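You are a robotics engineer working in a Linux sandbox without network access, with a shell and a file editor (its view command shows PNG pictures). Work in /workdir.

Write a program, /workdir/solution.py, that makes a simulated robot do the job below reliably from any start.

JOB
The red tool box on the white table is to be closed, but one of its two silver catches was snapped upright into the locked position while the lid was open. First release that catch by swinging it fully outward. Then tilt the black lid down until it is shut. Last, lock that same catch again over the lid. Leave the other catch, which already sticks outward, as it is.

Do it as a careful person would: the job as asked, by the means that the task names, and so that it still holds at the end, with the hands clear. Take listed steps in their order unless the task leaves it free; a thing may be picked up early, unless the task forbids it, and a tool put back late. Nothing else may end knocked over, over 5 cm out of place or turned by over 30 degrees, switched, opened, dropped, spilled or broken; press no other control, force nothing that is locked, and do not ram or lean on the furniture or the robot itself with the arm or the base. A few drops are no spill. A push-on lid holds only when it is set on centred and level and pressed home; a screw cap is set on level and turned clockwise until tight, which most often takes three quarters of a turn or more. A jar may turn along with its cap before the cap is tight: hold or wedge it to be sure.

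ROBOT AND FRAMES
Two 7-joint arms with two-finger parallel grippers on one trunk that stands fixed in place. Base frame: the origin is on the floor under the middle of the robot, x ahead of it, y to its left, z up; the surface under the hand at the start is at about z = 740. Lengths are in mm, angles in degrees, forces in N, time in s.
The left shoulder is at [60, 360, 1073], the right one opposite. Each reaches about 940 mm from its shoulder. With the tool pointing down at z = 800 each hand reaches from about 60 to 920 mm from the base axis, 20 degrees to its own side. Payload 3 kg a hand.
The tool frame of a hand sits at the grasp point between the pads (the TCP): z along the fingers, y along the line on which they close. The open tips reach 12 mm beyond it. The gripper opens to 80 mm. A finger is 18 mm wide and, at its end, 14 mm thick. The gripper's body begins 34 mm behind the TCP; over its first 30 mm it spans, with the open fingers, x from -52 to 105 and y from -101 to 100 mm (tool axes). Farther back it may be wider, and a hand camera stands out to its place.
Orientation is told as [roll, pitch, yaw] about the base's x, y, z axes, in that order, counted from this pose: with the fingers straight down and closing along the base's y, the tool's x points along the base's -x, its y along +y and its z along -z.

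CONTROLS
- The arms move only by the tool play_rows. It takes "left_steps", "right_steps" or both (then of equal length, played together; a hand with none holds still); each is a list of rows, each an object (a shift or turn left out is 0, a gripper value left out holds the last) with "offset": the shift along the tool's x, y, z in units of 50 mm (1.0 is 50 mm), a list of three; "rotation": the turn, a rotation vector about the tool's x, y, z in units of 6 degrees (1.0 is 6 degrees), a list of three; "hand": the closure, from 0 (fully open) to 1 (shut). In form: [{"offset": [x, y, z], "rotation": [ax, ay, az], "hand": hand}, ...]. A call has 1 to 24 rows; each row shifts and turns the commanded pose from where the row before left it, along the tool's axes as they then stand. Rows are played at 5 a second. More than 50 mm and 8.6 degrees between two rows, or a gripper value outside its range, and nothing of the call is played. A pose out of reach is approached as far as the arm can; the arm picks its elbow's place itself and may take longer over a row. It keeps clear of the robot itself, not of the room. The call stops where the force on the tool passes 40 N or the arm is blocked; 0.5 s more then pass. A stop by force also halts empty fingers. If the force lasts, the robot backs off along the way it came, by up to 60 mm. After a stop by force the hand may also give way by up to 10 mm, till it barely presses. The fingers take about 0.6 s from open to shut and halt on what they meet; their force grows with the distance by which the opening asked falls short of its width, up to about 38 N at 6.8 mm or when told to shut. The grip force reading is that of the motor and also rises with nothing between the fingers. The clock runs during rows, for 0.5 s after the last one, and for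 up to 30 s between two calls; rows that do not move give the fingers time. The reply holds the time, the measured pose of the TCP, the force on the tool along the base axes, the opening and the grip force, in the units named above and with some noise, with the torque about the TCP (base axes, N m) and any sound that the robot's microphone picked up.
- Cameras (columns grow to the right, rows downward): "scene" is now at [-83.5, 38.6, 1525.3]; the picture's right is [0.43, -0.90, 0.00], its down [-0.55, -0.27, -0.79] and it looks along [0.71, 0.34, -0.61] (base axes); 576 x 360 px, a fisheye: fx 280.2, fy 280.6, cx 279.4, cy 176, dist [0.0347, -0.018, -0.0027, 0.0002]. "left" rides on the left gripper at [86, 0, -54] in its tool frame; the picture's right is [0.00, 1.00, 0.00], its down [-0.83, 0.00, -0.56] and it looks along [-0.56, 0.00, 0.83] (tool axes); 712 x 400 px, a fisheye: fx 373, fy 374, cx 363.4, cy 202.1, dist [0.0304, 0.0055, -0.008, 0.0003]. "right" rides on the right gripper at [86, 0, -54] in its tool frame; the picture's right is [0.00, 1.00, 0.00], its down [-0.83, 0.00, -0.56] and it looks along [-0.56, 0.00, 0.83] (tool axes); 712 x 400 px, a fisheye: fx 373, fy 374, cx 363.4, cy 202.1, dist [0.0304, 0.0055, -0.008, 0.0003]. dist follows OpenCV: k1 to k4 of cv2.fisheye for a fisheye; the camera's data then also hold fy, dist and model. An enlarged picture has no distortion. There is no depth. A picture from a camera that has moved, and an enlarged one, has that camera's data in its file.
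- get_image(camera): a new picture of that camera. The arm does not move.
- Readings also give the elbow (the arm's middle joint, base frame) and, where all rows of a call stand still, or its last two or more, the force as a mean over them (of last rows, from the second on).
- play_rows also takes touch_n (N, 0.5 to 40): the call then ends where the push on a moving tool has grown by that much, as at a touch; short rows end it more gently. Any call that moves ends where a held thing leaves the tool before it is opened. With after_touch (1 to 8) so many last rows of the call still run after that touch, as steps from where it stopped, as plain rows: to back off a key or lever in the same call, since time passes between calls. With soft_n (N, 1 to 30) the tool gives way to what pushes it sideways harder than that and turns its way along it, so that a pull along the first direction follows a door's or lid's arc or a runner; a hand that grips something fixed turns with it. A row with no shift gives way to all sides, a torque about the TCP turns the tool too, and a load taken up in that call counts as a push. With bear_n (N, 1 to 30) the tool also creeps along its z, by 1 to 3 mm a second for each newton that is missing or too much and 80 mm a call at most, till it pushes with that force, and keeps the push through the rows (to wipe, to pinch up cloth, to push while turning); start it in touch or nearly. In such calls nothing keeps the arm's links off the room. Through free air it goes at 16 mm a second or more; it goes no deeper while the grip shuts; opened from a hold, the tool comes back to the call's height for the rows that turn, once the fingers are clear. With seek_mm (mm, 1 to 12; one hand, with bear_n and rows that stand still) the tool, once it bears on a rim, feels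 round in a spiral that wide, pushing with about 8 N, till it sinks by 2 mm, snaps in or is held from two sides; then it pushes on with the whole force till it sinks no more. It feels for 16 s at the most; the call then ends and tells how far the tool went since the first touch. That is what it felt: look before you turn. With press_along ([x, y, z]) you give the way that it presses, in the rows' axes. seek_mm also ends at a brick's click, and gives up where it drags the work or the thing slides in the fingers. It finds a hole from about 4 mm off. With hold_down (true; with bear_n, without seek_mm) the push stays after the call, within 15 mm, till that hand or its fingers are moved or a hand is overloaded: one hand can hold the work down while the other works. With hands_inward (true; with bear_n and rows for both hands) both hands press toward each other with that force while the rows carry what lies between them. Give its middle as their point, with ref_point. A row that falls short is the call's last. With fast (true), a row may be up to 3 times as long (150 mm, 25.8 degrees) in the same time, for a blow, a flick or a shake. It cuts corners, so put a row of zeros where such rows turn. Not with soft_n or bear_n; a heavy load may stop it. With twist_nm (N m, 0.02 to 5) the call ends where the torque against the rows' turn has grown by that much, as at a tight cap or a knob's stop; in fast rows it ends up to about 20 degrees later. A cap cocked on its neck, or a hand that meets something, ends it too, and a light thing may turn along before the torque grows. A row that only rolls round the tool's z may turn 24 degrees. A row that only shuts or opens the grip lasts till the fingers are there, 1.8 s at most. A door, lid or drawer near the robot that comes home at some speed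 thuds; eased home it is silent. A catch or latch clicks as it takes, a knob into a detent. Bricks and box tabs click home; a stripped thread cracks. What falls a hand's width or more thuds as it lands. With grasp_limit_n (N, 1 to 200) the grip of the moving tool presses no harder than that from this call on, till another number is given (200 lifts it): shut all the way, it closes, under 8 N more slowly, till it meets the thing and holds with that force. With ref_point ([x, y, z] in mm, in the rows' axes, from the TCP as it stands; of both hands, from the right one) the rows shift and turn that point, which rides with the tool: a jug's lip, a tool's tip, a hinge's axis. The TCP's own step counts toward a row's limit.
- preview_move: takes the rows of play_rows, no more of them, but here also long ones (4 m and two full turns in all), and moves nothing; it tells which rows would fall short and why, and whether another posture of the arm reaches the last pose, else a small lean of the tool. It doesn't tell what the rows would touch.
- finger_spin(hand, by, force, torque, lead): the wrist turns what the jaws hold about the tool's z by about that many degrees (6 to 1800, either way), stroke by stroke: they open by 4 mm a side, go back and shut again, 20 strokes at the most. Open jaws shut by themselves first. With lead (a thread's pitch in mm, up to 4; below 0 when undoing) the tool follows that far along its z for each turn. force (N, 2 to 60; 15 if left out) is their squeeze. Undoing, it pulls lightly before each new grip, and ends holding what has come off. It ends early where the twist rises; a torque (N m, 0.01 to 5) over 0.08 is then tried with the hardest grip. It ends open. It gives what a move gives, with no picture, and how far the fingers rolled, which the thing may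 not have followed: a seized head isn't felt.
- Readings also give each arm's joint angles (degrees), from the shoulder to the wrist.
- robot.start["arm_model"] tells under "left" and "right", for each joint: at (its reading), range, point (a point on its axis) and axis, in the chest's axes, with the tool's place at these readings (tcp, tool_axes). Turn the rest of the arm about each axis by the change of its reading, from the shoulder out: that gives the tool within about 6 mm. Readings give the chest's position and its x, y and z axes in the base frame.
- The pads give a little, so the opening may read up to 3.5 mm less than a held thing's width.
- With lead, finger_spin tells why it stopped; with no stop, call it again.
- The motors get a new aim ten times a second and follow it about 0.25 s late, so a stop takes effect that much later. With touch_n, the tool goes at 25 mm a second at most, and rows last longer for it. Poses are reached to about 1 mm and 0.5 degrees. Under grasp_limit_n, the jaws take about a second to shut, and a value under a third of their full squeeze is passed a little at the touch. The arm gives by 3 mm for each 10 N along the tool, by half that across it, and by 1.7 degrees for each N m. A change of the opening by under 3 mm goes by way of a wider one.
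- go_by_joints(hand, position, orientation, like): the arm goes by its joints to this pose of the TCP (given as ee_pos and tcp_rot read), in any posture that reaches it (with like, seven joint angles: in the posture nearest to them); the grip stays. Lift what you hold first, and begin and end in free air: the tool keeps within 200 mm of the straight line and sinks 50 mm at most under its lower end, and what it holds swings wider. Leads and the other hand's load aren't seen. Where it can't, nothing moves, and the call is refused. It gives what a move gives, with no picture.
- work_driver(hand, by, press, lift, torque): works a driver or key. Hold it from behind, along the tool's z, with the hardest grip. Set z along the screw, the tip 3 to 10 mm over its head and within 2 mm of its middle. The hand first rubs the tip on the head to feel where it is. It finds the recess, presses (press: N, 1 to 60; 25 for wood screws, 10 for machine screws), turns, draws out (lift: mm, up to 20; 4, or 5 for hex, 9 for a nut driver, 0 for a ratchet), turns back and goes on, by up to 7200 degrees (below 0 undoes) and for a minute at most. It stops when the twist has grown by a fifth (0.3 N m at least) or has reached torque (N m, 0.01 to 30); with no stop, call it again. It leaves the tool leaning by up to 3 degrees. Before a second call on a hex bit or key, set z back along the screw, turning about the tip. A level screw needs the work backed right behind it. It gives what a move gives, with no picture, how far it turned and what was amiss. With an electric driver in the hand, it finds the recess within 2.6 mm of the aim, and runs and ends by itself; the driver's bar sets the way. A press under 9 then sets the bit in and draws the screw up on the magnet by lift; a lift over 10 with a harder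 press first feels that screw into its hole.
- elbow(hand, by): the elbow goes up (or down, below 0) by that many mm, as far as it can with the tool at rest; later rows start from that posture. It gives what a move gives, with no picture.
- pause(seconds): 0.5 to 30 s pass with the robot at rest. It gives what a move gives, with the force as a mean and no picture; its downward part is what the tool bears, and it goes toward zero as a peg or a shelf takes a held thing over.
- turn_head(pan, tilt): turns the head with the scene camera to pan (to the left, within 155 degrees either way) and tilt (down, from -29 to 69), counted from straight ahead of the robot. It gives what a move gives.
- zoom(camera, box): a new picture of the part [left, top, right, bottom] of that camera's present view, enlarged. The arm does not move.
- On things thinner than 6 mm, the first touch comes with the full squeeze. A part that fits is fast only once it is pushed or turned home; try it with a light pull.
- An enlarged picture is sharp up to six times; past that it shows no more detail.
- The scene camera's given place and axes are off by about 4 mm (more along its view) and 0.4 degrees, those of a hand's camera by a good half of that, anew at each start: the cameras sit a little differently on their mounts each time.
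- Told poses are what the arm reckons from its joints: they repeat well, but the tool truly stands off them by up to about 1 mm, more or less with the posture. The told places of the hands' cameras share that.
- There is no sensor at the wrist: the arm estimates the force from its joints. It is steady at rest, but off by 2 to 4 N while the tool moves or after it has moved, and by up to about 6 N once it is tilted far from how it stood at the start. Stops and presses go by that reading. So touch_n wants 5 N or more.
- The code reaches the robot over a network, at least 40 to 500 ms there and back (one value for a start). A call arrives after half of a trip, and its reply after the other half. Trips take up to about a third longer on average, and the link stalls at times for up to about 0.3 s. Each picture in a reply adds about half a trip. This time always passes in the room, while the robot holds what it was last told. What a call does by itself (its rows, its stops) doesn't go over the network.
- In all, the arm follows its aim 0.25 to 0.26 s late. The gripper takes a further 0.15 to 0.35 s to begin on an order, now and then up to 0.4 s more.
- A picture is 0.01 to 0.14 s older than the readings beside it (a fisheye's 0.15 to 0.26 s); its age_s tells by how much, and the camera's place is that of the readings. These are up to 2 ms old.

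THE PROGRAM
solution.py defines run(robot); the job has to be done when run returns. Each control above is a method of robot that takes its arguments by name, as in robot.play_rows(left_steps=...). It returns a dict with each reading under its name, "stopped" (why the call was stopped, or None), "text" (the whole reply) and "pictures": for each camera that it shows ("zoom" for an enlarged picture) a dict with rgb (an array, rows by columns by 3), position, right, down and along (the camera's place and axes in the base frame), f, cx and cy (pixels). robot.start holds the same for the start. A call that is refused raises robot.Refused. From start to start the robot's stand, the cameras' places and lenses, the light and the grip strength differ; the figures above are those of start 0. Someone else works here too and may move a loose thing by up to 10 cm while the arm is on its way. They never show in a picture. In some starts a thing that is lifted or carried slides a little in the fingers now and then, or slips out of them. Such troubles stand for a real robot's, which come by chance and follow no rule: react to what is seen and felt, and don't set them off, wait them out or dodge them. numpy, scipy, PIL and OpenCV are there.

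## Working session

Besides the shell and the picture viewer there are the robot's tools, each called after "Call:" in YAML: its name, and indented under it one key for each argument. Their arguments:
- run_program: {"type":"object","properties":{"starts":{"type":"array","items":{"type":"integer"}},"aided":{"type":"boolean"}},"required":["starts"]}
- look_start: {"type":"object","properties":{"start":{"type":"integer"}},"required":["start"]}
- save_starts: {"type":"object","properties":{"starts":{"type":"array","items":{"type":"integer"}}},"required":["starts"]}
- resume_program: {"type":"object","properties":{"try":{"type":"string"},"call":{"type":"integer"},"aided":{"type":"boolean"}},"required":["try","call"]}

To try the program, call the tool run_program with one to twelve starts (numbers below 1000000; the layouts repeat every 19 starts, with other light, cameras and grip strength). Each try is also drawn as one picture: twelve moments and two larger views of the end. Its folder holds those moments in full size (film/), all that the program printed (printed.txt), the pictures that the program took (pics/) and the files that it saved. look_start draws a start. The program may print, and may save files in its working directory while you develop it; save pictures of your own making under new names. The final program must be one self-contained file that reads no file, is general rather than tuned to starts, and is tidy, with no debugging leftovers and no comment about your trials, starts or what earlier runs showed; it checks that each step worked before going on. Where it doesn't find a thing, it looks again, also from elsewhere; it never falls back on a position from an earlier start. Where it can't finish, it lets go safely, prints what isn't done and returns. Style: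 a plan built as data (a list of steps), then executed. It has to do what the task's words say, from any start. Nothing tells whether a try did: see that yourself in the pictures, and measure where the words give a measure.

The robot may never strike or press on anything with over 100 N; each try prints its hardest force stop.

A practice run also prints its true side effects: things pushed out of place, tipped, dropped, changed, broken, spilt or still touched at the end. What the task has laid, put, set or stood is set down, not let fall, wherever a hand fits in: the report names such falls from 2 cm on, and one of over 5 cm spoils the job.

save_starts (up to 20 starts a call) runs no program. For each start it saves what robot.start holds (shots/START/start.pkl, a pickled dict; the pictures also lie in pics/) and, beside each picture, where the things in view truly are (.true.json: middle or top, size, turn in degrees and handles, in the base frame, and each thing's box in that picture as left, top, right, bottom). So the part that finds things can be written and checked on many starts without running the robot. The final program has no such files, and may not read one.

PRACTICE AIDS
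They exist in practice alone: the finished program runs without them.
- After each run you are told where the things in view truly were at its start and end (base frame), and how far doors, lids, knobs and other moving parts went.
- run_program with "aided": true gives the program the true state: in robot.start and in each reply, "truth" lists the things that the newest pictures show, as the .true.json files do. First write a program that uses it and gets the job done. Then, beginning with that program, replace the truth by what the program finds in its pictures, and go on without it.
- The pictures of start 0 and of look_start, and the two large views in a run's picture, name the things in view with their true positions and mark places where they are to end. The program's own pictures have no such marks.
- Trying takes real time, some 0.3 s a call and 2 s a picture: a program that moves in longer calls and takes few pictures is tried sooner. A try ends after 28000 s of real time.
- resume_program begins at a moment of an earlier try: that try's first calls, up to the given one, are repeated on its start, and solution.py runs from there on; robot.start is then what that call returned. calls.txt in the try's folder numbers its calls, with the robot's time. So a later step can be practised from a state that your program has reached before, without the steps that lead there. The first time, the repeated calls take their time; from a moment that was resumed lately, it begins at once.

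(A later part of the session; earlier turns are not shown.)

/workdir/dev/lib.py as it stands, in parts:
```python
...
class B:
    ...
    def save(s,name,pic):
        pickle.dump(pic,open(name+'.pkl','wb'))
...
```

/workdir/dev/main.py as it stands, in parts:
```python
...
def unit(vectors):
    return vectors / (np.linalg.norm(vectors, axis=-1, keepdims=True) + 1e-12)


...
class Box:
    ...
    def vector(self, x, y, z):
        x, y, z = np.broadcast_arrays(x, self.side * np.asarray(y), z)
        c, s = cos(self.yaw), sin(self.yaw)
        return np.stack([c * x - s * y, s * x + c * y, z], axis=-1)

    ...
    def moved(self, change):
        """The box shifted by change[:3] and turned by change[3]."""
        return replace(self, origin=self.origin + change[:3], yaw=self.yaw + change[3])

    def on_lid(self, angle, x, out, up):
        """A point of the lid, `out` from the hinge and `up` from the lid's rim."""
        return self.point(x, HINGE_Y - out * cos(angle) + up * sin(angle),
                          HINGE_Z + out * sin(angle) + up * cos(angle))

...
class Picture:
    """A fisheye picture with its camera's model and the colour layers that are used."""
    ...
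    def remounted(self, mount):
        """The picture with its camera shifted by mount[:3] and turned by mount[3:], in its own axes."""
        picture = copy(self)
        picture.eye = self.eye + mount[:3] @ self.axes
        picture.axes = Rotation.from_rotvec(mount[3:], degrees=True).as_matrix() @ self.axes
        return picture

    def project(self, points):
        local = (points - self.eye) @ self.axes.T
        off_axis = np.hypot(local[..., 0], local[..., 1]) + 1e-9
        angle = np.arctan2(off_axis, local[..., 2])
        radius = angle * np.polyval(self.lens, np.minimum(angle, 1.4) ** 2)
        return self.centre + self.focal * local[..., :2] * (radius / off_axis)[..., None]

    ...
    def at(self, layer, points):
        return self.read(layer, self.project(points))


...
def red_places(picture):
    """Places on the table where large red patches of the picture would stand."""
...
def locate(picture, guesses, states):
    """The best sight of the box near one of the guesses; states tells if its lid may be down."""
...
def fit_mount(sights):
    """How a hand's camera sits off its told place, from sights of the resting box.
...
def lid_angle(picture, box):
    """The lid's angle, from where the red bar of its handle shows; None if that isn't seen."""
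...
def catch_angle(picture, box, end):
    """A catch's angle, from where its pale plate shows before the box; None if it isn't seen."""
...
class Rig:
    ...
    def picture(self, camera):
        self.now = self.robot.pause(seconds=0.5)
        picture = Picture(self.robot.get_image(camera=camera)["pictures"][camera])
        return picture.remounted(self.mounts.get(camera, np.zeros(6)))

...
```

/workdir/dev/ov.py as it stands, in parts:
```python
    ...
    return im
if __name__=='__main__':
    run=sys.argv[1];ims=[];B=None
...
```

View /workdir/runs/020_start206/film.png

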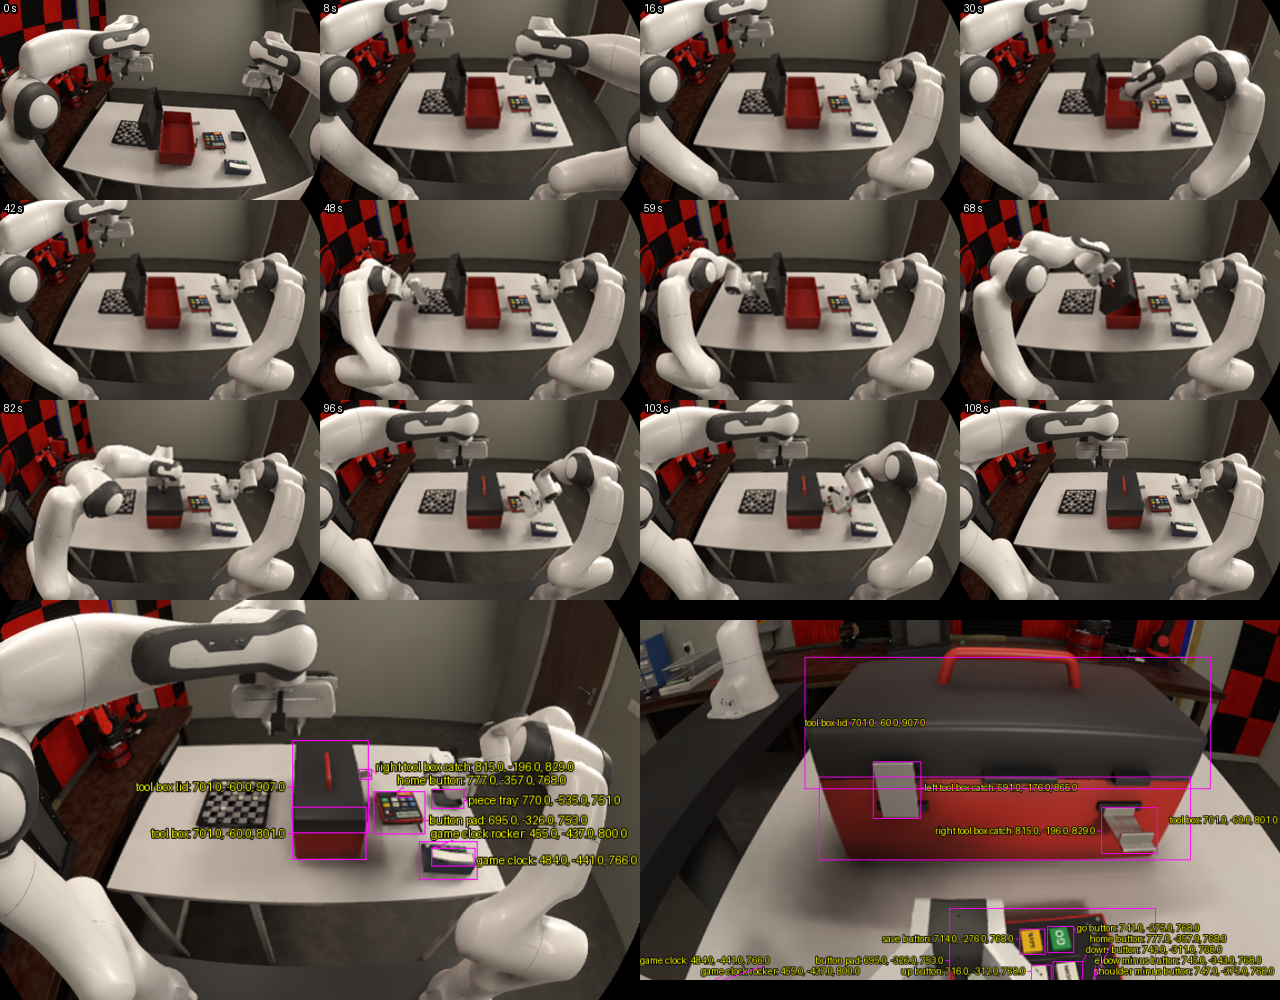

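View /workdir/runs/020_start209/film.png

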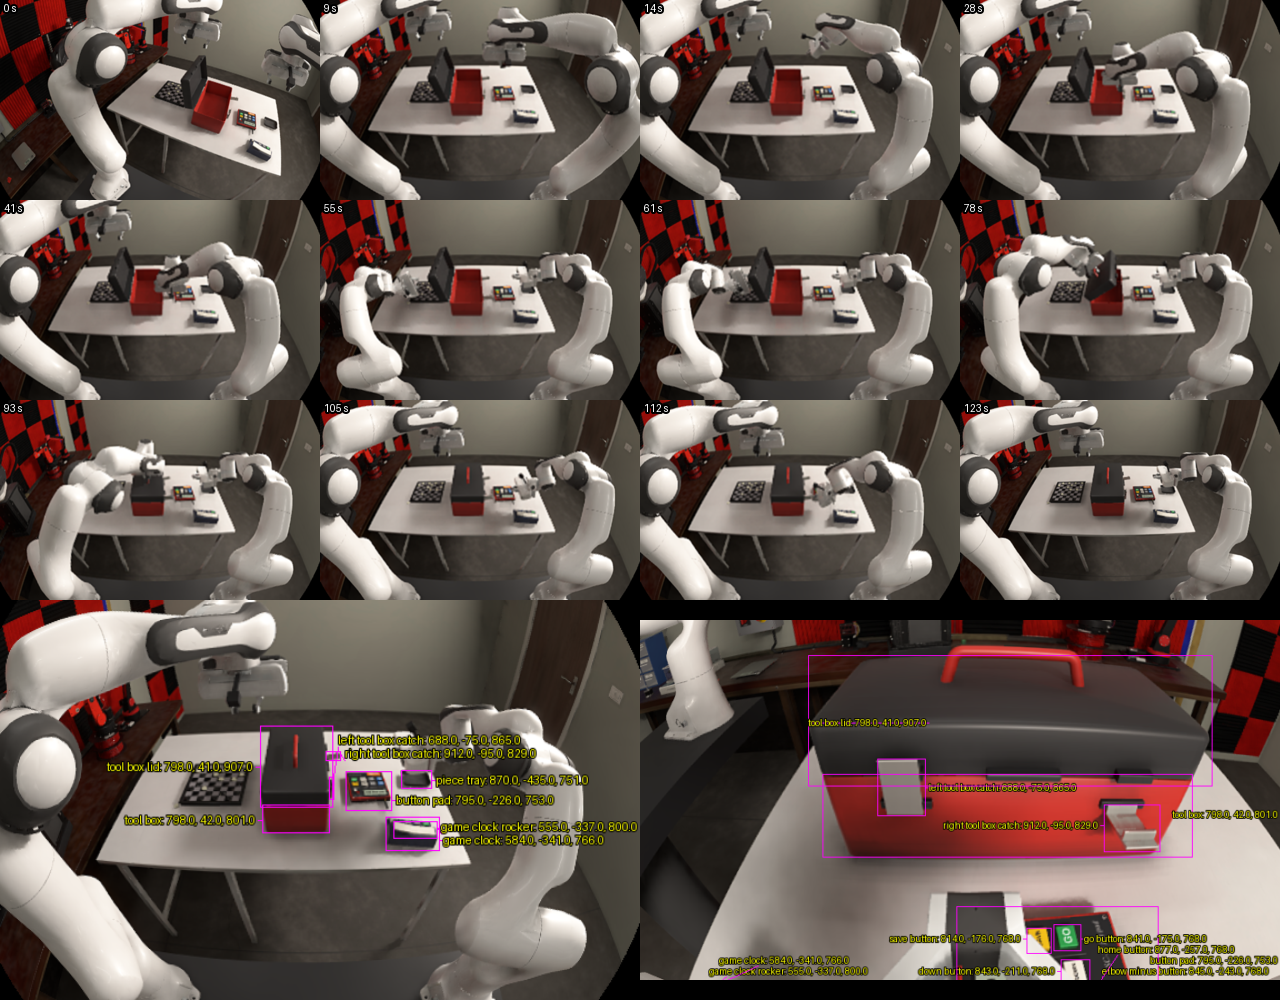

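Call:
run_program:
  starts: [3117,8442,15009,27731,40266,77123,123457,250011,391870,524289,700003,918273]

```text
start 3117: the program ran to its end; ended at 129 s after 68 calls; force stops 0; side effects: none; picture: runs/021_start3117/film.png
truly, at the start (base frame, mm): left tool box catch middle [638.0, -118.0, 865.0], turned to 0.0 degrees (shut 0.0, open 80.0); tool box lid middle [750.0, 175.0, 959.0], turned to 105.0 degrees (shut 0.0, open 105.0)
truly, at the end (base frame, mm): left tool box catch middle [640.0, -123.0, 865.0], turned to 0.1 degrees (shut 0.0, open 80.0); tool box lid middle [751.0, -7.0, 907.0], turned to -0.0 degrees (shut 0.0, open 105.0); up button middle [766.0, -262.0, 768.0], slid to -0.0 (shut 0.0, open 2.0); elbow minus button middle [795.0, -293.0, 768.0], slid to -0.0 (shut 0.0, open 2.0); down button middle [793.0, -261.0, 768.0], slid to -0.0 (shut 0.0, open 2.0); button pad middle [745.0, -276.0, 753.0], turned 93.0 degrees; save button middle [764.0, -226.0, 768.0], slid to -0.0 (shut 0.0, open 2.0); home button middle [827.0, -307.0, 768.0], slid to -0.0 (shut 0.0, open 2.0); go button middle [791.0, -225.0, 768.0], slid to -0.0 (shut 0.0, open 2.0); game clock rocker middle [505.0, -387.0, 800.0], turned to -5.0 degrees (shut -5.0, open 5.0); right tool box catch middle [864.0, -144.0, 829.0], turned to 80.0 degrees (shut 0.0, open 80.0); game clock middle [534.0, -391.0, 766.0], turned 82.0 degrees; piece tray middle [820.0, -485.0, 751.0], turned 86.0 degrees; tool box middle [751.0, -7.0, 801.0], turned 0.0 degrees
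truly, parts that move: left tool box catch turns from 0 (shut) to 80 (open) degrees: 0 at the start, 0 to 80 on the way, 0.1 at the end; tool box lid turns from 0 (shut) to 105 (open) degrees: 105 at the start, -0 to 105 on the way, -0 at the end; game clock rocker turns from -5 (shut) to 5 (open) degrees: -5 at the start, -5 to -5 on the way, -5 at the end; game clock power switch slides from 0 (shut) to 12 (open) mm: 12 at the start, 12 to 12 on the way, 12 at the end; game clock time button slides from 0 (shut) to 2 (open) mm: -0 at the start, -0 to -0 on the way, -0 at the end; game clock reset button slides from 0 (shut) to 2 (open) mm: -0 at the start, -0 to -0 on the way, -0 at the end; save button slides from 0 (shut) to 2 (open) mm: -0 at the start, -0 to -0 on the way, -0 at the end; up button slides from 0 (shut) to 2 (open) mm: -0 at the start, -0 to -0 on the way, -0 at the end
Done: find the tool box
Done: calibrate the hand's camera on it
Done: pick out the upright catch
Done: swing that catch fully outward
Done: tilt the lid down until it is shut
Done: lock that catch over the lid
Done: take the hands clear

start 8442: the program ran to its end; ended at 110 s after 68 calls; force stops 0; side effects: none; picture: runs/021_start8442/film.png
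truly, at the start (base frame, mm): left tool box catch middle [588.0, -168.0, 865.0], turned to 0.0 degrees (shut 0.0, open 80.0); tool box lid middle [700.0, 125.0, 959.0], turned to 105.0 degrees (shut 0.0, open 105.0)
truly, at the end (base frame, mm): left tool box catch middle [590.0, -175.0, 865.0], turned to 0.1 degrees (shut 0.0, open 80.0); tool box lid middle [701.0, -59.0, 907.0], turned to -0.0 degrees (shut 0.0, open 105.0); elbow minus button middle [745.0, -343.0, 768.0], slid to -0.0 (shut 0.0, open 2.0); down button middle [743.0, -311.0, 768.0], slid to -0.0 (shut 0.0, open 2.0); button pad middle [695.0, -326.0, 753.0], turned 93.0 degrees; save button middle [714.0, -276.0, 768.0], slid to -0.0 (shut 0.0, open 2.0); home button middle [777.0, -357.0, 768.0], slid to -0.0 (shut 0.0, open 2.0); go button middle [741.0, -275.0, 768.0], slid to -0.0 (shut 0.0, open 2.0); game clock rocker middle [455.0, -437.0, 800.0], turned to -5.0 degrees (shut -5.0, open 5.0); right tool box catch middle [814.0, -196.0, 829.0], turned to 80.0 degrees (shut 0.0, open 80.0); game clock middle [484.0, -441.0, 766.0], turned 82.0 degrees; piece tray middle [770.0, -535.0, 751.0], turned 86.0 degrees; tool box middle [701.0, -59.0, 801.0], turned 1.0 degrees
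truly, parts that move: left tool box catch turns from 0 (shut) to 80 (open) degrees: 0 at the start, 0 to 80 on the way, 0.1 at the end; tool box lid turns from 0 (shut) to 105 (open) degrees: 105 at the start, -0 to 105 on the way, -0 at the end; game clock rocker turns from -5 (shut) to 5 (open) degrees: -5 at the start, -5 to -5 on the way, -5 at the end; game clock power switch slides from 0 (shut) to 12 (open) mm: 12 at the start, 12 to 12 on the way, 12 at the end; button pad power switch slides from 0 (shut) to 12 (open) mm: 12 at the start, 12 to 12 on the way, 12 at the end; game clock time button slides from 0 (shut) to 2 (open) mm: -0 at the start, -0 to -0 on the way, -0 at the end; game clock reset button slides from 0 (shut) to 2 (open) mm: -0 at the start, -0 to -0 on the way, -0 at the end; save button slides from 0 (shut) to 2 (open) mm: -0 at the start, -0 to -0 on the way, -0 at the end
Done: find the tool box
Done: calibrate the hand's camera on it
Done: pick out the upright catch
Done: swing that catch fully outward
Done: tilt the lid down until it is shut
Done: lock that catch over the lid
Done: take the hands clear

start 15009: the program ran to its end; ended at 132 s after 68 calls; force stops 0; side effects: none; picture: runs/021_start15009/film.png
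truly, at the start (base frame, mm): left tool box catch middle [638.0, -168.0, 865.0], turned to 0.0 degrees (shut 0.0, open 80.0); tool box lid middle [750.0, 125.0, 959.0], turned to 105.0 degrees (shut 0.0, open 105.0); game clock rocker middle [505.0, -437.0, 800.0], turned to -5.0 degrees (shut -5.0, open 5.0)
truly, at the end (base frame, mm): left tool box catch middle [639.0, -176.0, 865.0], turned to 0.1 degrees (shut 0.0, open 80.0); tool box lid middle [749.0, -60.0, 907.0], turned to -0.0 degrees (shut 0.0, open 105.0); shoulder minus button middle [797.0, -375.0, 768.0], slid to -0.0 (shut 0.0, open 2.0); elbow minus button middle [795.0, -343.0, 768.0], slid to -0.0 (shut 0.0, open 2.0); down button middle [793.0, -311.0, 768.0], slid to -0.0 (shut 0.0, open 2.0); button pad middle [745.0, -326.0, 753.0], turned 93.0 degrees; save button middle [764.0, -276.0, 768.0], slid to -0.0 (shut 0.0, open 2.0); home button middle [827.0, -357.0, 768.0], slid to -0.0 (shut 0.0, open 2.0); go button middle [791.0, -275.0, 768.0], slid to -0.0 (shut 0.0, open 2.0); game clock rocker middle [505.0, -437.0, 800.0], turned to -5.0 degrees (shut -5.0, open 5.0); right tool box catch middle [863.0, -196.0, 829.0], turned to 80.0 degrees (shut 0.0, open 80.0); game clock middle [534.0, -441.0, 766.0], turned 82.0 degrees; piece tray middle [820.0, -535.0, 751.0], turned 86.0 degrees; tool box middle [749.0, -60.0, 801.0], turned 1.0 degrees
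truly, parts that move: left tool box catch turns from 0 (shut) to 80 (open) degrees: 0 at the start, 0 to 80 on the way, 0.1 at the end; tool box lid turns from 0 (shut) to 105 (open) degrees: 105 at the start, -0 to 105 on the way, -0 at the end; game clock rocker turns from -5 (shut) to 5 (open) degrees: -5 at the start, -5 to -5 on the way, -5 at the end; game clock power switch slides from 0 (shut) to 12 (open) mm: 12 at the start, 12 to 12 on the way, 12 at the end; game clock time button slides from 0 (shut) to 2 (open) mm: -0 at the start, -0 to -0 on the way, -0 at the end; game clock reset button slides from 0 (shut) to 2 (open) mm: -0 at the start, -0 to -0 on the way, -0 at the end; right tool box catch turns from 0 (shut) to 80 (open) degrees: 80 at the start, 80 to 80 on the way, 80 at the end; save button slides from 0 (shut) to 2 (open) mm: -0 at the start, -0 to -0 on the way, -0 at the end
Done: find the tool box
Done: calibrate the hand's camera on it
Done: pick out the upright catch
Done: swing that catch fully outward
Done: tilt the lid down until it is shut
Done: lock that catch over the lid
Done: take the hands clear

start 27731: the program ran to its end; ended at 139 s after 68 calls; force stops 0; side effects: none; picture: runs/021_start27731/film.png
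truly, at the start (base frame, mm): left tool box catch middle [588.0, -168.0, 865.0], turned to 0.0 degrees (shut 0.0, open 80.0); tool box lid middle [700.0, 125.0, 959.0], turned to 105.0 degrees (shut 0.0, open 105.0); game clock rocker middle [455.0, -437.0, 800.0], turned to -5.0 degrees (shut -5.0, open 5.0)
truly, at the end (base frame, mm): left tool box catch middle [590.0, -176.0, 865.0], turned to 0.1 degrees (shut 0.0, open 80.0); tool box lid middle [700.0, -59.0, 907.0], turned to -0.0 degrees (shut 0.0, open 105.0); elbow minus button middle [745.0, -343.0, 768.0], slid to -0.0 (shut 0.0, open 2.0); down button middle [743.0, -311.0, 768.0], slid to -0.0 (shut 0.0, open 2.0); button pad middle [695.0, -326.0, 753.0], turned 93.0 degrees; save button middle [714.0, -276.0, 768.0], slid to -0.0 (shut 0.0, open 2.0); home button middle [777.0, -357.0, 768.0], slid to -0.0 (shut 0.0, open 2.0); go button middle [741.0, -275.0, 768.0], slid to -0.0 (shut 0.0, open 2.0); game clock rocker middle [455.0, -437.0, 800.0], turned to -5.0 degrees (shut -5.0, open 5.0); right tool box catch middle [814.0, -196.0, 829.0], turned to 80.0 degrees (shut 0.0, open 80.0); game clock middle [484.0, -441.0, 766.0], turned 82.0 degrees; piece tray middle [770.0, -535.0, 751.0], turned 86.0 degrees; tool box middle [700.0, -59.0, 801.0], turned 1.0 degrees
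truly, parts that move: left tool box catch turns from 0 (shut) to 80 (open) degrees: 0 at the start, 0 to 80 on the way, 0.1 at the end; tool box lid turns from 0 (shut) to 105 (open) degrees: 105 at the start, -0 to 105 on the way, -0 at the end; game clock rocker turns from -5 (shut) to 5 (open) degrees: -5 at the start, -5 to -5 on the way, -5 at the end; game clock power switch slides from 0 (shut) to 12 (open) mm: 12 at the start, 12 to 12 on the way, 12 at the end; button pad power switch slides from 0 (shut) to 12 (open) mm: 12 at the start, 12 to 12 on the way, 12 at the end; game clock time button slides from 0 (shut) to 2 (open) mm: -0 at the start, -0 to -0 on the way, -0 at the end; save button slides from 0 (shut) to 2 (open) mm: -0 at the start, -0 to -0 on the way, -0 at the end; game clock reset button slides from 0 (shut) to 2 (open) mm: -0 at the start, -0 to -0 on the way, -0 at the end
Done: find the tool box
Done: calibrate the hand's camera on it
Done: pick out the upright catch
Done: swing that catch fully outward
Done: tilt the lid down until it is shut
Done: lock that catch over the lid
Done: take the hands clear

start 40266: the program ran to its end; ended at 116 s after 70 calls; force stops 0; side effects: none; picture: runs/021_start40266/film.png
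truly, at the start (base frame, mm): left tool box catch middle [638.0, -118.0, 865.0], turned to 0.0 degrees (shut 0.0, open 80.0); tool box lid middle [750.0, 175.0, 959.0], turned to 105.0 degrees (shut 0.0, open 105.0)
truly, at the end (base frame, mm): left tool box catch middle [640.0, -128.0, 865.0], turned to 0.1 degrees (shut 0.0, open 80.0); tool box lid middle [750.0, -11.0, 907.0], turned to -0.0 degrees (shut 0.0, open 105.0); elbow minus button middle [795.0, -293.0, 768.0], slid to -0.0 (shut 0.0, open 2.0); down button middle [793.0, -261.0, 768.0], slid to -0.0 (shut 0.0, open 2.0); button pad middle [745.0, -276.0, 753.0], turned 93.0 degrees; save button middle [764.0, -226.0, 768.0], slid to -0.0 (shut 0.0, open 2.0); home button middle [827.0, -307.0, 768.0], slid to -0.0 (shut 0.0, open 2.0); go button middle [791.0, -225.0, 768.0], slid to -0.0 (shut 0.0, open 2.0); game clock rocker middle [505.0, -387.0, 800.0], turned to -5.0 degrees (shut -5.0, open 5.0); right tool box catch middle [864.0, -146.0, 829.0], turned to 80.0 degrees (shut 0.0, open 80.0); game clock middle [534.0, -391.0, 766.0], turned 82.0 degrees; piece tray middle [820.0, -485.0, 751.0], turned 86.0 degrees; tool box middle [750.0, -11.0, 801.0], turned 1.0 degrees
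truly, parts that move: left tool box catch turns from 0 (shut) to 80 (open) degrees: 0 at the start, 0 to 80 on the way, 0.1 at the end; tool box lid turns from 0 (shut) to 105 (open) degrees: 105 at the start, -0 to 105 on the way, -0 at the end; game clock rocker turns from -5 (shut) to 5 (open) degrees: -5 at the start, -5 to -5 on the way, -5 at the end; game clock power switch slides from 0 (shut) to 12 (open) mm: 12 at the start, 12 to 12 on the way, 12 at the end; game clock time button slides from 0 (shut) to 2 (open) mm: -0 at the start, -0 to -0 on the way, -0 at the end; save button slides from 0 (shut) to 2 (open) mm: -0 at the start, -0 to -0 on the way, -0 at the end; game clock reset button slides from 0 (shut) to 2 (open) mm: -0 at the start, -0 to -0 on the way, -0 at the end; right tool box catch turns from 0 (shut) to 80 (open) degrees: 80 at the start, 80 to 80 on the way, 80 at the end
Done: find the tool box
Done: calibrate the hand's camera on it
Done: pick out the upright catch
Done: swing that catch fully outward
tilt the lid down until it is shut: the lid is down but not home
Done: tilt the lid down until it is shut
Done: lock that catch over the lid
Done: take the hands clear

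start 77123: the program ran to its end; ended at 117 s after 68 calls; force stops 0; side effects: none; picture: runs/021_start77123/film.png
truly, at the start (base frame, mm): left tool box catch middle [588.0, -168.0, 865.0], turned to 0.0 degrees (shut 0.0, open 80.0); tool box lid middle [700.0, 125.0, 959.0], turned to 105.0 degrees (shut 0.0, open 105.0)
truly, at the end (base frame, mm): left tool box catch middle [590.0, -176.0, 865.0], turned to 0.1 degrees (shut 0.0, open 80.0); tool box lid middle [701.0, -60.0, 907.0], turned to -0.0 degrees (shut 0.0, open 105.0); shoulder minus button middle [747.0, -375.0, 768.0], slid to -0.0 (shut 0.0, open 2.0); elbow minus button middle [745.0, -343.0, 768.0], slid to -0.0 (shut 0.0, open 2.0); down button middle [743.0, -311.0, 768.0], slid to -0.0 (shut 0.0, open 2.0); button pad middle [695.0, -326.0, 753.0], turned 93.0 degrees; save button middle [714.0, -276.0, 768.0], slid to -0.0 (shut 0.0, open 2.0); home button middle [777.0, -357.0, 768.0], slid to -0.0 (shut 0.0, open 2.0); go button middle [741.0, -275.0, 768.0], slid to -0.0 (shut 0.0, open 2.0); game clock rocker middle [455.0, -437.0, 800.0], turned to -5.0 degrees (shut -5.0, open 5.0); right tool box catch middle [815.0, -196.0, 829.0], turned to 80.0 degrees (shut 0.0, open 80.0); game clock middle [484.0, -441.0, 766.0], turned 82.0 degrees; piece tray middle [770.0, -535.0, 751.0], turned 86.0 degrees; tool box middle [701.0, -59.0, 801.0], turned 1.0 degrees
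truly, parts that move: left tool box catch turns from 0 (shut) to 80 (open) degrees: 0 at the start, 0 to 80 on the way, 0.1 at the end; tool box lid turns from 0 (shut) to 105 (open) degrees: 105 at the start, -0 to 105 on the way, -0 at the end; game clock rocker turns from -5 (shut) to 5 (open) degrees: -5 at the start, -5 to -5 on the way, -5 at the end; game clock power switch slides from 0 (shut) to 12 (open) mm: 12 at the start, 12 to 12 on the way, 12 at the end; game clock time button slides from 0 (shut) to 2 (open) mm: -0 at the start, -0 to -0 on the way, -0 at the end; save button slides from 0 (shut) to 2 (open) mm: -0 at the start, -0 to -0 on the way, -0 at the end; up button slides from 0 (shut) to 2 (open) mm: -0 at the start, -0 to -0 on the way, -0 at the end; game clock reset button slides from 0 (shut) to 2 (open) mm: -0 at the start, -0 to -0 on the way, -0 at the end
Done: find the tool box
Done: calibrate the hand's camera on it
Done: pick out the upright catch
Done: swing that catch fully outward
Done: tilt the lid down until it is shut
Done: lock that catch over the lid
Done: take the hands clear

start 123457: the program ran to its end; ended at 113 s after 68 calls; force stops 0; side effects: none; picture: runs/021_start123457/film.png
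truly, at the start (base frame, mm): left tool box catch middle [588.0, -168.0, 865.0], turned to 0.0 degrees (shut 0.0, open 80.0); tool box lid middle [700.0, 125.0, 959.0], turned to 105.0 degrees (shut 0.0, open 105.0)
truly, at the end (base frame, mm): left tool box catch middle [589.0, -172.0, 865.0], turned to 0.1 degrees (shut 0.0, open 80.0); tool box lid middle [700.0, -56.0, 907.0], turned to -0.0 degrees (shut 0.0, open 105.0); elbow minus button middle [745.0, -343.0, 768.0], slid to -0.0 (shut 0.0, open 2.0); down button middle [743.0, -311.0, 768.0], slid to -0.0 (shut 0.0, open 2.0); button pad middle [695.0, -326.0, 753.0], turned 93.0 degrees; save button middle [714.0, -276.0, 768.0], slid to -0.0 (shut 0.0, open 2.0); home button middle [777.0, -357.0, 768.0], slid to -0.0 (shut 0.0, open 2.0); go button middle [741.0, -275.0, 768.0], slid to -0.0 (shut 0.0, open 2.0); game clock rocker middle [455.0, -437.0, 800.0], turned to -5.0 degrees (shut -5.0, open 5.0); right tool box catch middle [813.0, -193.0, 829.0], turned to 80.0 degrees (shut 0.0, open 80.0); game clock middle [484.0, -441.0, 766.0], turned 82.0 degrees; piece tray middle [770.0, -535.0, 751.0], turned 86.0 degrees; tool box middle [700.0, -56.0, 801.0], turned 0.0 degrees
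truly, parts that move: left tool box catch turns from 0 (shut) to 80 (open) degrees: 0 at the start, 0 to 80 on the way, 0.1 at the end; tool box lid turns from 0 (shut) to 105 (open) degrees: 105 at the start, -0 to 105 on the way, -0 at the end; game clock rocker turns from -5 (shut) to 5 (open) degrees: -5 at the start, -5 to -5 on the way, -5 at the end; game clock power switch slides from 0 (shut) to 12 (open) mm: 12 at the start, 12 to 12 on the way, 12 at the end; button pad power switch slides from 0 (shut) to 12 (open) mm: 12 at the start, 12 to 12 on the way, 12 at the end; game clock time button slides from 0 (shut) to 2 (open) mm: -0 at the start, -0 to -0 on the way, -0 at the end; save button slides from 0 (shut) to 2 (open) mm: -0 at the start, -0 to -0 on the way, -0 at the end; game clock reset button slides from 0 (shut) to 2 (open) mm: -0 at the start, -0 to -0 on the way, -0 at the end
Done: find the tool box
Done: calibrate the hand's camera on it
Done: pick out the upright catch
Done: swing that catch fully outward
Done: tilt the lid down until it is shut
Done: lock that catch over the lid
Done: take the hands clear

start 250011: the program ran to its end; ended at 133 s after 68 calls; force stops 0; side effects: none; picture: runs/021_start250011/film.png
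truly, at the start (base frame, mm): left tool box catch middle [638.0, -118.0, 865.0], turned to 0.0 degrees (shut 0.0, open 80.0); tool box lid middle [750.0, 175.0, 959.0], turned to 105.0 degrees (shut 0.0, open 105.0)
truly, at the end (base frame, mm): left tool box catch middle [641.0, -126.0, 865.0], turned to 0.1 degrees (shut 0.0, open 80.0); tool box lid middle [751.0, -10.0, 907.0], turned to -0.0 degrees (shut 0.0, open 105.0); elbow minus button middle [795.0, -293.0, 768.0], slid to -0.0 (shut 0.0, open 2.0); down button middle [793.0, -261.0, 768.0], slid to -0.0 (shut 0.0, open 2.0); button pad middle [745.0, -276.0, 753.0], turned 93.0 degrees; save button middle [764.0, -226.0, 768.0], slid to -0.0 (shut 0.0, open 2.0); home button middle [827.0, -307.0, 768.0], slid to -0.0 (shut 0.0, open 2.0); go button middle [791.0, -225.0, 768.0], slid to -0.0 (shut 0.0, open 2.0); game clock rocker middle [505.0, -387.0, 800.0], turned to -5.0 degrees (shut -5.0, open 5.0); right tool box catch middle [865.0, -146.0, 829.0], turned to 80.0 degrees (shut 0.0, open 80.0); game clock middle [534.0, -391.0, 766.0], turned 82.0 degrees; piece tray middle [820.0, -485.0, 751.0], turned 86.0 degrees; tool box middle [751.0, -9.0, 801.0], turned 1.0 degrees
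truly, parts that move: left tool box catch turns from 0 (shut) to 80 (open) degrees: 0 at the start, 0 to 80 on the way, 0.1 at the end; tool box lid turns from 0 (shut) to 105 (open) degrees: 105 at the start, -0 to 105 on the way, -0 at the end; game clock rocker turns from -5 (shut) to 5 (open) degrees: -5 at the start, -5 to -5 on the way, -5 at the end; game clock power switch slides from 0 (shut) to 12 (open) mm: 12 at the start, 12 to 12 on the way, 12 at the end; game clock time button slides from 0 (shut) to 2 (open) mm: -0 at the start, -0 to -0 on the way, -0 at the end; game clock reset button slides from 0 (shut) to 2 (open) mm: -0 at the start, -0 to -0 on the way, -0 at the end; save button slides from 0 (shut) to 2 (open) mm: -0 at the start, -0 to -0 on the way, -0 at the end; right tool box catch turns from 0 (shut) to 80 (open) degrees: 80 at the start, 80 to 80 on the way, 80 at the end
Done: find the tool box
Done: calibrate the hand's camera on it
Done: pick out the upright catch
Done: swing that catch fully outward
Done: tilt the lid down until it is shut
Done: lock that catch over the lid
Done: take the hands clear

start 391870: the program ran to its end; ended at 115 s after 68 calls; force stops 0; side effects: none; picture: runs/021_start391870/film.png
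truly, at the start (base frame, mm): left tool box catch middle [588.0, -168.0, 865.0], turned to 0.0 degrees (shut 0.0, open 80.0); tool box lid middle [700.0, 125.0, 959.0], turned to 105.0 degrees (shut 0.0, open 105.0); game clock rocker middle [455.0, -437.0, 800.0], turned to -5.0 degrees (shut -5.0, open 5.0)
truly, at the end (base frame, mm): left tool box catch middle [591.0, -175.0, 865.0], turned to 0.1 degrees (shut 0.0, open 80.0); tool box lid middle [702.0, -59.0, 907.0], turned to -0.0 degrees (shut 0.0, open 105.0); elbow minus button middle [745.0, -343.0, 768.0], slid to -0.0 (shut 0.0, open 2.0); down button middle [743.0, -311.0, 768.0], slid to -0.0 (shut 0.0, open 2.0); button pad middle [695.0, -326.0, 753.0], turned 93.0 degrees; save button middle [714.0, -276.0, 768.0], slid to -0.0 (shut 0.0, open 2.0); home button middle [777.0, -357.0, 768.0], slid to -0.0 (shut 0.0, open 2.0); go button middle [741.0, -275.0, 768.0], slid to -0.0 (shut 0.0, open 2.0); game clock rocker middle [455.0, -437.0, 800.0], turned to -5.0 degrees (shut -5.0, open 5.0); right tool box catch middle [815.0, -195.0, 829.0], turned to 80.0 degrees (shut 0.0, open 80.0); game clock middle [484.0, -441.0, 766.0], turned 82.0 degrees; piece tray middle [770.0, -535.0, 751.0], turned 86.0 degrees; tool box middle [702.0, -59.0, 801.0], turned 1.0 degrees
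truly, parts that move: left tool box catch turns from 0 (shut) to 80 (open) degrees: 0 at the start, 0 to 80 on the way, 0.1 at the end; tool box lid turns from 0 (shut) to 105 (open) degrees: 105 at the start, -0 to 105 on the way, -0 at the end; game clock rocker turns from -5 (shut) to 5 (open) degrees: -5 at the start, -5 to -5 on the way, -5 at the end; game clock power switch slides from 0 (shut) to 12 (open) mm: 12 at the start, 12 to 12 on the way, 12 at the end; button pad power switch slides from 0 (shut) to 12 (open) mm: 12 at the start, 12 to 12 on the way, 12 at the end; game clock time button slides from 0 (shut) to 2 (open) mm: -0 at the start, -0 to -0 on the way, -0 at the end; save button slides from 0 (shut) to 2 (open) mm: -0 at the start, -0 to -0 on the way, -0 at the end; game clock reset button slides from 0 (shut) to 2 (open) mm: -0 at the start, -0 to -0 on the way, -0 at the end
Done: find the tool box
Done: calibrate the hand's camera on it
Done: pick out the upright catch
Done: swing that catch fully outward
Done: tilt the lid down until it is shut
Done: lock that catch over the lid
Done: take the hands clear

start 524289: the program ran to its end; ended at 123 s after 68 calls; force stops 0; side effects: none; picture: runs/021_start524289/film.png
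truly, at the start (base frame, mm): left tool box catch middle [638.0, -168.0, 865.0], turned to 0.0 degrees (shut 0.0, open 80.0); tool box lid middle [750.0, 125.0, 959.0], turned to 105.0 degrees (shut 0.0, open 105.0)
truly, at the end (base frame, mm): left tool box catch middle [639.0, -175.0, 865.0], turned to 0.1 degrees (shut 0.0, open 80.0); tool box lid middle [749.0, -59.0, 907.0], turned to -0.0 degrees (shut 0.0, open 105.0); up button middle [766.0, -312.0, 768.0], slid to -0.0 (shut 0.0, open 2.0); shoulder minus button middle [797.0, -375.0, 768.0], slid to -0.0 (shut 0.0, open 2.0); elbow minus button middle [795.0, -343.0, 768.0], slid to -0.0 (shut 0.0, open 2.0); down button middle [793.0, -311.0, 768.0], slid to -0.0 (shut 0.0, open 2.0); button pad middle [745.0, -326.0, 753.0], turned 93.0 degrees; save button middle [764.0, -276.0, 768.0], slid to -0.0 (shut 0.0, open 2.0); home button middle [827.0, -357.0, 768.0], slid to -0.0 (shut 0.0, open 2.0); go button middle [791.0, -275.0, 768.0], slid to -0.0 (shut 0.0, open 2.0); game clock rocker middle [505.0, -437.0, 800.0], turned to -5.0 degrees (shut -5.0, open 5.0); right tool box catch middle [863.0, -195.0, 829.0], turned to 80.0 degrees (shut 0.0, open 80.0); game clock middle [534.0, -441.0, 766.0], turned 82.0 degrees; piece tray middle [820.0, -535.0, 751.0], turned 86.0 degrees; tool box middle [749.0, -58.0, 801.0], turned 1.0 degrees
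truly, parts that move: left tool box catch turns from 0 (shut) to 80 (open) degrees: 0 at the start, 0 to 80 on the way, 0.1 at the end; tool box lid turns from 0 (shut) to 105 (open) degrees: 105 at the start, -0 to 105 on the way, -0 at the end; game clock rocker turns from -5 (shut) to 5 (open) degrees: -5 at the start, -5 to -5 on the way, -5 at the end; game clock power switch slides from 0 (shut) to 12 (open) mm: 12 at the start, 12 to 12 on the way, 12 at the end; button pad power switch slides from 0 (shut) to 12 (open) mm: 12 at the start, 12 to 12 on the way, 12 at the end; game clock time button slides from 0 (shut) to 2 (open) mm: -0 at the start, -0 to -0 on the way, -0 at the end; game clock reset button slides from 0 (shut) to 2 (open) mm: -0 at the start, -0 to -0 on the way, -0 at the end; right tool box catch turns from 0 (shut) to 80 (open) degrees: 80 at the start, 80 to 80 on the way, 80 at the end
Done: find the tool box
Done: calibrate the hand's camera on it
Done: pick out the upright catch
Done: swing that catch fully outward
Done: tilt the lid down until it is shut
Done: lock that catch over the lid
Done: take the hands clear

start 700003: the program ran to its end; ended at 120 s after 68 calls; force stops 0; side effects: none; picture: runs/021_start700003/film.png
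truly, at the start (base frame, mm): left tool box catch middle [638.0, -118.0, 865.0], turned to 0.0 degrees (shut 0.0, open 80.0); tool box lid middle [750.0, 175.0, 959.0], turned to 105.0 degrees (shut 0.0, open 105.0); game clock rocker middle [505.0, -387.0, 800.0], turned to -5.0 degrees (shut -5.0, open 5.0)
truly, at the end (base frame, mm): left tool box catch middle [640.0, -126.0, 865.0], turned to 0.1 degrees (shut 0.0, open 80.0); tool box lid middle [750.0, -9.0, 907.0], turned to -0.0 degrees (shut 0.0, open 105.0); up button middle [766.0, -262.0, 768.0], slid to -0.0 (shut 0.0, open 2.0); shoulder minus button middle [797.0, -325.0, 768.0], slid to -0.0 (shut 0.0, open 2.0); elbow minus button middle [795.0, -293.0, 768.0], slid to -0.0 (shut 0.0, open 2.0); down button middle [793.0, -261.0, 768.0], slid to -0.0 (shut 0.0, open 2.0); button pad middle [745.0, -276.0, 753.0], turned 93.0 degrees; save button middle [764.0, -226.0, 768.0], slid to -0.0 (shut 0.0, open 2.0); home button middle [827.0, -307.0, 768.0], slid to -0.0 (shut 0.0, open 2.0); go button middle [791.0, -225.0, 768.0], slid to -0.0 (shut 0.0, open 2.0); game clock rocker middle [505.0, -387.0, 800.0], turned to -5.0 degrees (shut -5.0, open 5.0); right tool box catch middle [864.0, -145.0, 829.0], turned to 80.0 degrees (shut 0.0, open 80.0); game clock middle [534.0, -391.0, 766.0], turned 82.0 degrees; piece tray middle [820.0, -485.0, 751.0], turned 86.0 degrees; tool box middle [750.0, -9.0, 801.0], turned 1.0 degrees
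truly, parts that move: left tool box catch turns from 0 (shut) to 80 (open) degrees: 0 at the start, 0 to 80 on the way, 0.1 at the end; tool box lid turns from 0 (shut) to 105 (open) degrees: 105 at the start, -0 to 105 on the way, -0 at the end; game clock rocker turns from -5 (shut) to 5 (open) degrees: -5 at the start, -5 to -5 on the way, -5 at the end; game clock power switch slides from 0 (shut) to 12 (open) mm: 12 at the start, 12 to 12 on the way, 12 at the end; button pad power switch slides from 0 (shut) to 12 (open) mm: 12 at the start, 12 to 12 on the way, 12 at the end; game clock time button slides from 0 (shut) to 2 (open) mm: -0 at the start, -0 to -0 on the way, -0 at the end; game clock reset button slides from 0 (shut) to 2 (open) mm: -0 at the start, -0 to -0 on the way, -0 at the end; right tool box catch turns from 0 (shut) to 80 (open) degrees: 80 at the start, 80 to 80 on the way, 80 at the end
Done: find the tool box
Done: calibrate the hand's camera on it
Done: pick out the upright catch
Done: swing that catch fully outward
Done: tilt the lid down until it is shut
Done: lock that catch over the lid
Done: take the hands clear

start 918273: the program ran to its end; ended at 111 s after 68 calls; force stops 0; side effects: none; picture: runs/021_start918273/film.png
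truly, at the start (base frame, mm): left tool box catch middle [638.0, -168.0, 865.0], turned to 0.0 degrees (shut 0.0, open 80.0); tool box lid middle [750.0, 125.0, 959.0], turned to 105.0 degrees (shut 0.0, open 105.0)
truly, at the end (base frame, mm): left tool box catch middle [640.0, -175.0, 865.0], turned to 0.1 degrees (shut 0.0, open 80.0); tool box lid middle [750.0, -59.0, 907.0], turned to -0.0 degrees (shut 0.0, open 105.0); elbow minus button middle [795.0, -343.0, 768.0], slid to -0.0 (shut 0.0, open 2.0); down button middle [793.0, -311.0, 768.0], slid to -0.0 (shut 0.0, open 2.0); button pad middle [745.0, -326.0, 753.0], turned 93.0 degrees; save button middle [764.0, -276.0, 768.0], slid to -0.0 (shut 0.0, open 2.0); home button middle [827.0, -357.0, 768.0], slid to -0.0 (shut 0.0, open 2.0); go button middle [791.0, -275.0, 768.0], slid to -0.0 (shut 0.0, open 2.0); game clock rocker middle [505.0, -437.0, 800.0], turned to -5.0 degrees (shut -5.0, open 5.0); right tool box catch middle [864.0, -195.0, 829.0], turned to 80.0 degrees (shut 0.0, open 80.0); game clock middle [534.0, -441.0, 766.0], turned 82.0 degrees; piece tray middle [820.0, -535.0, 751.0], turned 86.0 degrees; tool box middle [750.0, -58.0, 801.0], turned 1.0 degrees
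truly, parts that move: left tool box catch turns from 0 (shut) to 80 (open) degrees: 0 at the start, 0 to 80 on the way, 0.1 at the end; tool box lid turns from 0 (shut) to 105 (open) degrees: 105 at the start, -0 to 105 on the way, -0 at the end; game clock rocker turns from -5 (shut) to 5 (open) degrees: -5 at the start, -5 to -5 on the way, -5 at the end; game clock power switch slides from 0 (shut) to 12 (open) mm: 12 at the start, 12 to 12 on the way, 12 at the end; button pad power switch slides from 0 (shut) to 12 (open) mm: 12 at the start, 12 to 12 on the way, 12 at the end; game clock time button slides from 0 (shut) to 2 (open) mm: -0 at the start, -0 to -0 on the way, -0 at the end; save button slides from 0 (shut) to 2 (open) mm: -0 at the start, -0 to -0 on the way, -0 at the end; right tool box catch turns from 0 (shut) to 80 (open) degrees: 80 at the start, 80 to 80 on the way, 80 at the end
Done: find the tool box
Done: calibrate the hand's camera on it
Done: pick out the upright catch
Done: swing that catch fully outward
Done: tilt the lid down until it is shut
Done: lock that catch over the lid
Done: take the hands clear
```

```bash
cd /workdir && ls runs/021_start40266/pics/*.png | xargs -n1 basename | tr '\n' ' '; echo; cat > dev/t14.py <<'E'
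import sys,json,glob,numpy as np
from PIL import Image
sys.path.insert(0,'dev')
import main as m
def load(f):
    d=json.load(open(f[:-4]+'.json'));d['rgb']=np.array(Image.open(f).convert('RGB'));return d
def replay(run,verbose=False):
    fs=sorted(glob.glob(run+'/pics/*_right.png'))
    fs=[f for f in fs if not f.endswith('000_right.png')]
    P=[m.Picture(load(f)) for f in fs]
    p=P[0]
    s=m.locate(p,[m.Box(pl,y) for pl in m.red_places(p) for y in np.arange(-60.,61.,6.)],(False,))
    if s.share<m.GOOD_SHARE:
        p=P[1];s=m.locate(p,[m.Box(pl,y) for pl in m.red_places(p) for y in np.arange(-60.,61.,6.)],(False,))
    box=s.box
    def look(p,box): return m.locate(p,[box.moved([0,0,0,t]) for t in np.arange(-30.,31.,6.)],(False,True))
    S=[]
    for p in P[1:4]:
        s=look(p,box);box=s.box;S.append(s)
    mount,_=m.fit_mount(S)
    out=[]
    for f,p in list(zip(fs,P))[4:]:
        p=p.remounted(mount);s=look(p,box)
        if s.share>m.GOOD_SHARE: box=s.box
        out.append((f,p,s))
    return out
if __name__=='__main__':
    for f,p,s in replay(sys.argv[1]):
        print(f[-13:],p.eye.round(),round(s.share,2),s.shut,s.box.origin.round(1),round(s.box.yaw,1),'lid',m.lid_angle(p,s.box),'catch',m.catch_angle(p,s.box,-1))
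E
python3 dev/t14.py runs/021_start40266
```

```text
000_left.png 000_right.png 000_scene.png 003_scene.png 005_left.png 007_right.png 011_right.png 015_right.png 019_right.png 021_right.png 023_right.png 027_right.png 038_right.png 040_right.png 044_right.png 046_left.png 050_right.png 056_left.png 069_right.png 071_right.png 073_right.png 077_right.png 087_right.png 
021_right.png [ 701. -357. 1048.] 1.0 False [750.2  -2.7 740.8] 0.1 lid None catch 2.5
023_right.png [ 701. -357. 1048.] 1.0 False [750.3  -2.7 740.8] 0.2 lid None catch 2.5
027_right.png [ 504.  -84. 1002.] 0.92 False [750.5  -1.3 740.8] -0.0 lid None catch 14.5
038_right.png [ 701. -359. 1050.] 1.0 False [750.3  -2.8 740.6] 0.2 lid None catch 80.5
040_right.png [ 701. -358. 1050.] 1.0 False [750.2  -2.7 740.5] 0.1 lid None catch 80.5
044_right.png [ 701. -358. 1050.] 1.0 False [750.2  -2.7 740.5] 0.1 lid None catch 80.5
050_right.png [ 701. -359. 1050.] 1.0 False [750.2  -2.8 740.5] 0.1 lid None catch 80.5
069_right.png [ 701. -358. 1050.] 0.83 True [750.  -10.4 740.1] 1.1 lid None catch 80.0
071_right.png [ 701. -358. 1050.] 0.84 True [750.  -10.5 740.2] 1.1 lid 0.25 catch 80.0
073_right.png [ 701. -358. 1050.] 0.84 True [750.  -10.4 740.2] 1.1 lid None catch 80.0
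077_right.png [ 644. -333.  993.] 0.81 True [749.9  -9.9 739.1] 1.1 lid None catch 80.0
087_right.png [ 707. -366. 1048.] 0.85 True [750.2 -10.2 740.1] 1.2 lid 0.0 catch 2.0
```

```bash
cd /workdir && cat > dev/t15.py <<'E'
import sys,glob,pickle,numpy as np
sys.path.insert(0,'dev')
import main as m, t14
from concurrent.futures import ProcessPoolExecutor
def one(run):
    return run,[(f,p.eye,p.axes,s.share,s.shut,s.box) for f,p,s in t14.replay(run)]
if __name__=='__main__':
    runs=sorted(glob.glob('runs/02[01]_start*'))
    with ProcessPoolExecutor(4) as ex: R=list(ex.map(one,runs))
    pickle.dump(R,open('dev/replay.pkl','wb'))
E
python3 dev/t15.py; cat > dev/t16.py <<'E'
import sys,pickle,numpy as np,cv2
sys.path.insert(0,'dev')
import main as m, t14
from PIL import Image
R=pickle.load(open('dev/replay.pkl','rb'))
def pic(f,eye,axes):
    p=m.Picture(t14.load(f));p.eye,p.axes=eye,axes;return p
def score(picture,box):
    angles = np.arange(-6.0, m.LID_OPEN + 8, 0.25)
    bar = box.on_lid(angles[:, None], np.linspace(-1, 1, 12) * m.BAR_HALF_LENGTH, m.BAR_OUT, m.BAR_UP)
    across = m.BAR_RADIUS * m.unit(np.cross(bar - picture.eye, box.vector(1.0, 0, 0)))
    red=lambda o: np.mean([picture.at(picture.red_mask, bar + k * across) for k in o], axis=0)
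    flanks = np.maximum(red([-1.9, -1.5, -1.1]), red([1.1, 1.5, 1.9]))
    s = np.nan_to_num(red([-0.9, -0.45, 0, 0.45, 0.9]) - flanks).mean(axis=1)
    return round(s.max(),2),angles[s.argmax()]
if __name__=='__main__':
    crops=[]
    for run,L in R:
        S=[(f,pic(f,e,a),b) for f,e,a,sh,shut,b in L if shut and e[2]>1030]
        print(run[-12:],[tuple(map(float,score(p,b))) for f,p,b in S],'min share',round(min(x[3] for x in L),2))
        f,p,b=S[0]
        c=p.project(b.on_lid(0,0.,m.BAR_OUT,m.BAR_UP)).round().astype(int)
        im=np.array(Image.open(f).convert('RGB'));im=np.pad(im,((40,0),(0,0),(0,0)))
        crops.append(cv2.resize(im[c[1]+40-25:c[1]+40+35,c[0]-100:c[0]+100],None,fx=1.6,fy=1.6,interpolation=cv2.INTER_CUBIC))
        cv2.putText(crops[-1],run.split('start')[1],(2,90),0,0.5,(255,255,0),1)
    crops+=[crops[0]*0]*(-len(crops)%4)
    Image.fromarray(np.vstack([np.hstack(crops[i:i+4]) for i in range(0,len(crops),4)])).save('dev/bars.png')
E
python3 dev/t16.py
```

```text
020_start201 [(0.6600000262260437, 0.25), (0.6700000166893005, 0.25), (0.7099999785423279, 0.25)] min share 0.81
020_start202 [(0.6399999856948853, 0.25), (0.6499999761581421, 0.25), (0.7099999785423279, 0.25)] min share 0.81
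020_start203 [(0.6700000166893005, 0.25), (0.6600000262260437, 0.25), (0.7099999785423279, 0.25)] min share 0.78
020_start204 [(0.6700000166893005, 0.0), (0.6700000166893005, 0.0), (0.699999988079071, 0.0)] min share 0.81
020_start205 [(0.699999988079071, 0.0), (0.6899999976158142, 0.0), (0.7099999785423279, 0.25)] min share 0.8
020_start206 [(0.4300000071525574, 0.5), (0.41999998688697815, 0.75), (0.6700000166893005, 0.25)] min share 0.81
020_start207 [(0.6200000047683716, 0.25), (0.6200000047683716, 0.25), (0.7200000286102295, -0.25)] min share 0.8
020_start208 [(0.6600000262260437, 0.0), (0.6600000262260437, 0.0), (0.699999988079071, 0.0)] min share 0.8
020_start209 [(0.6399999856948853, 0.0), (0.6399999856948853, 0.0), (0.6299999952316284, 0.25)] min share 0.81
020_start210 [(0.6200000047683716, -0.25), (0.6100000143051147, 0.0), (0.6000000238418579, 0.25)] min share 0.79
_start123457 [(0.6800000071525574, 0.0), (0.6700000166893005, 0.25), (0.7099999785423279, 0.0)] min share 0.81
1_start15009 [(0.4300000071525574, 1.25), (0.41999998688697815, 1.25), (0.6499999761581421, 0.5)] min share 0.81
_start250011 [(0.6499999761581421, 0.25), (0.6499999761581421, 0.25), (0.7099999785423279, 0.0)] min share 0.81
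1_start27731 [(0.6700000166893005, -0.25), (0.6700000166893005, -0.25), (0.7300000190734863, 0.0)] min share 0.8
21_start3117 [(0.6899999976158142, 0.25), (0.6800000071525574, 0.25), (0.7400000095367432, 0.0)] min share 0.79
_start391870 [(0.5400000214576721, 0.0), (0.5799999833106995, 0.0), (0.7200000286102295, 0.0)] min share 0.81
1_start40266 [(0.3400000035762787, 0.25), (0.36000001430511475, 0.25), (0.3400000035762787, 0.25), (0.7300000190734863, 0.0)] min share 0.81
_start524289 [(0.5899999737739563, 0.0), (0.5899999737739563, 0.0), (0.6499999761581421, 0.0)] min share 0.8
_start700003 [(0.6399999856948853, 0.0), (0.6299999952316284, 0.0), (0.7099999785423279, 0.25)] min share 0.81
1_start77123 [(0.6399999856948853, 0.25), (0.6299999952316284, 0.25), (0.699999988079071, 0.0)] min share 0.8
21_start8442 [(0.5299999713897705, 0.5), (0.550000011920929, 0.5), (0.7300000190734863, 0.25)] min share 0.78
_start918273 [(0.6700000166893005, 0.0), (0.6800000071525574, 0.0), (0.6200000047683716, 0.25)] min share 0.8
```

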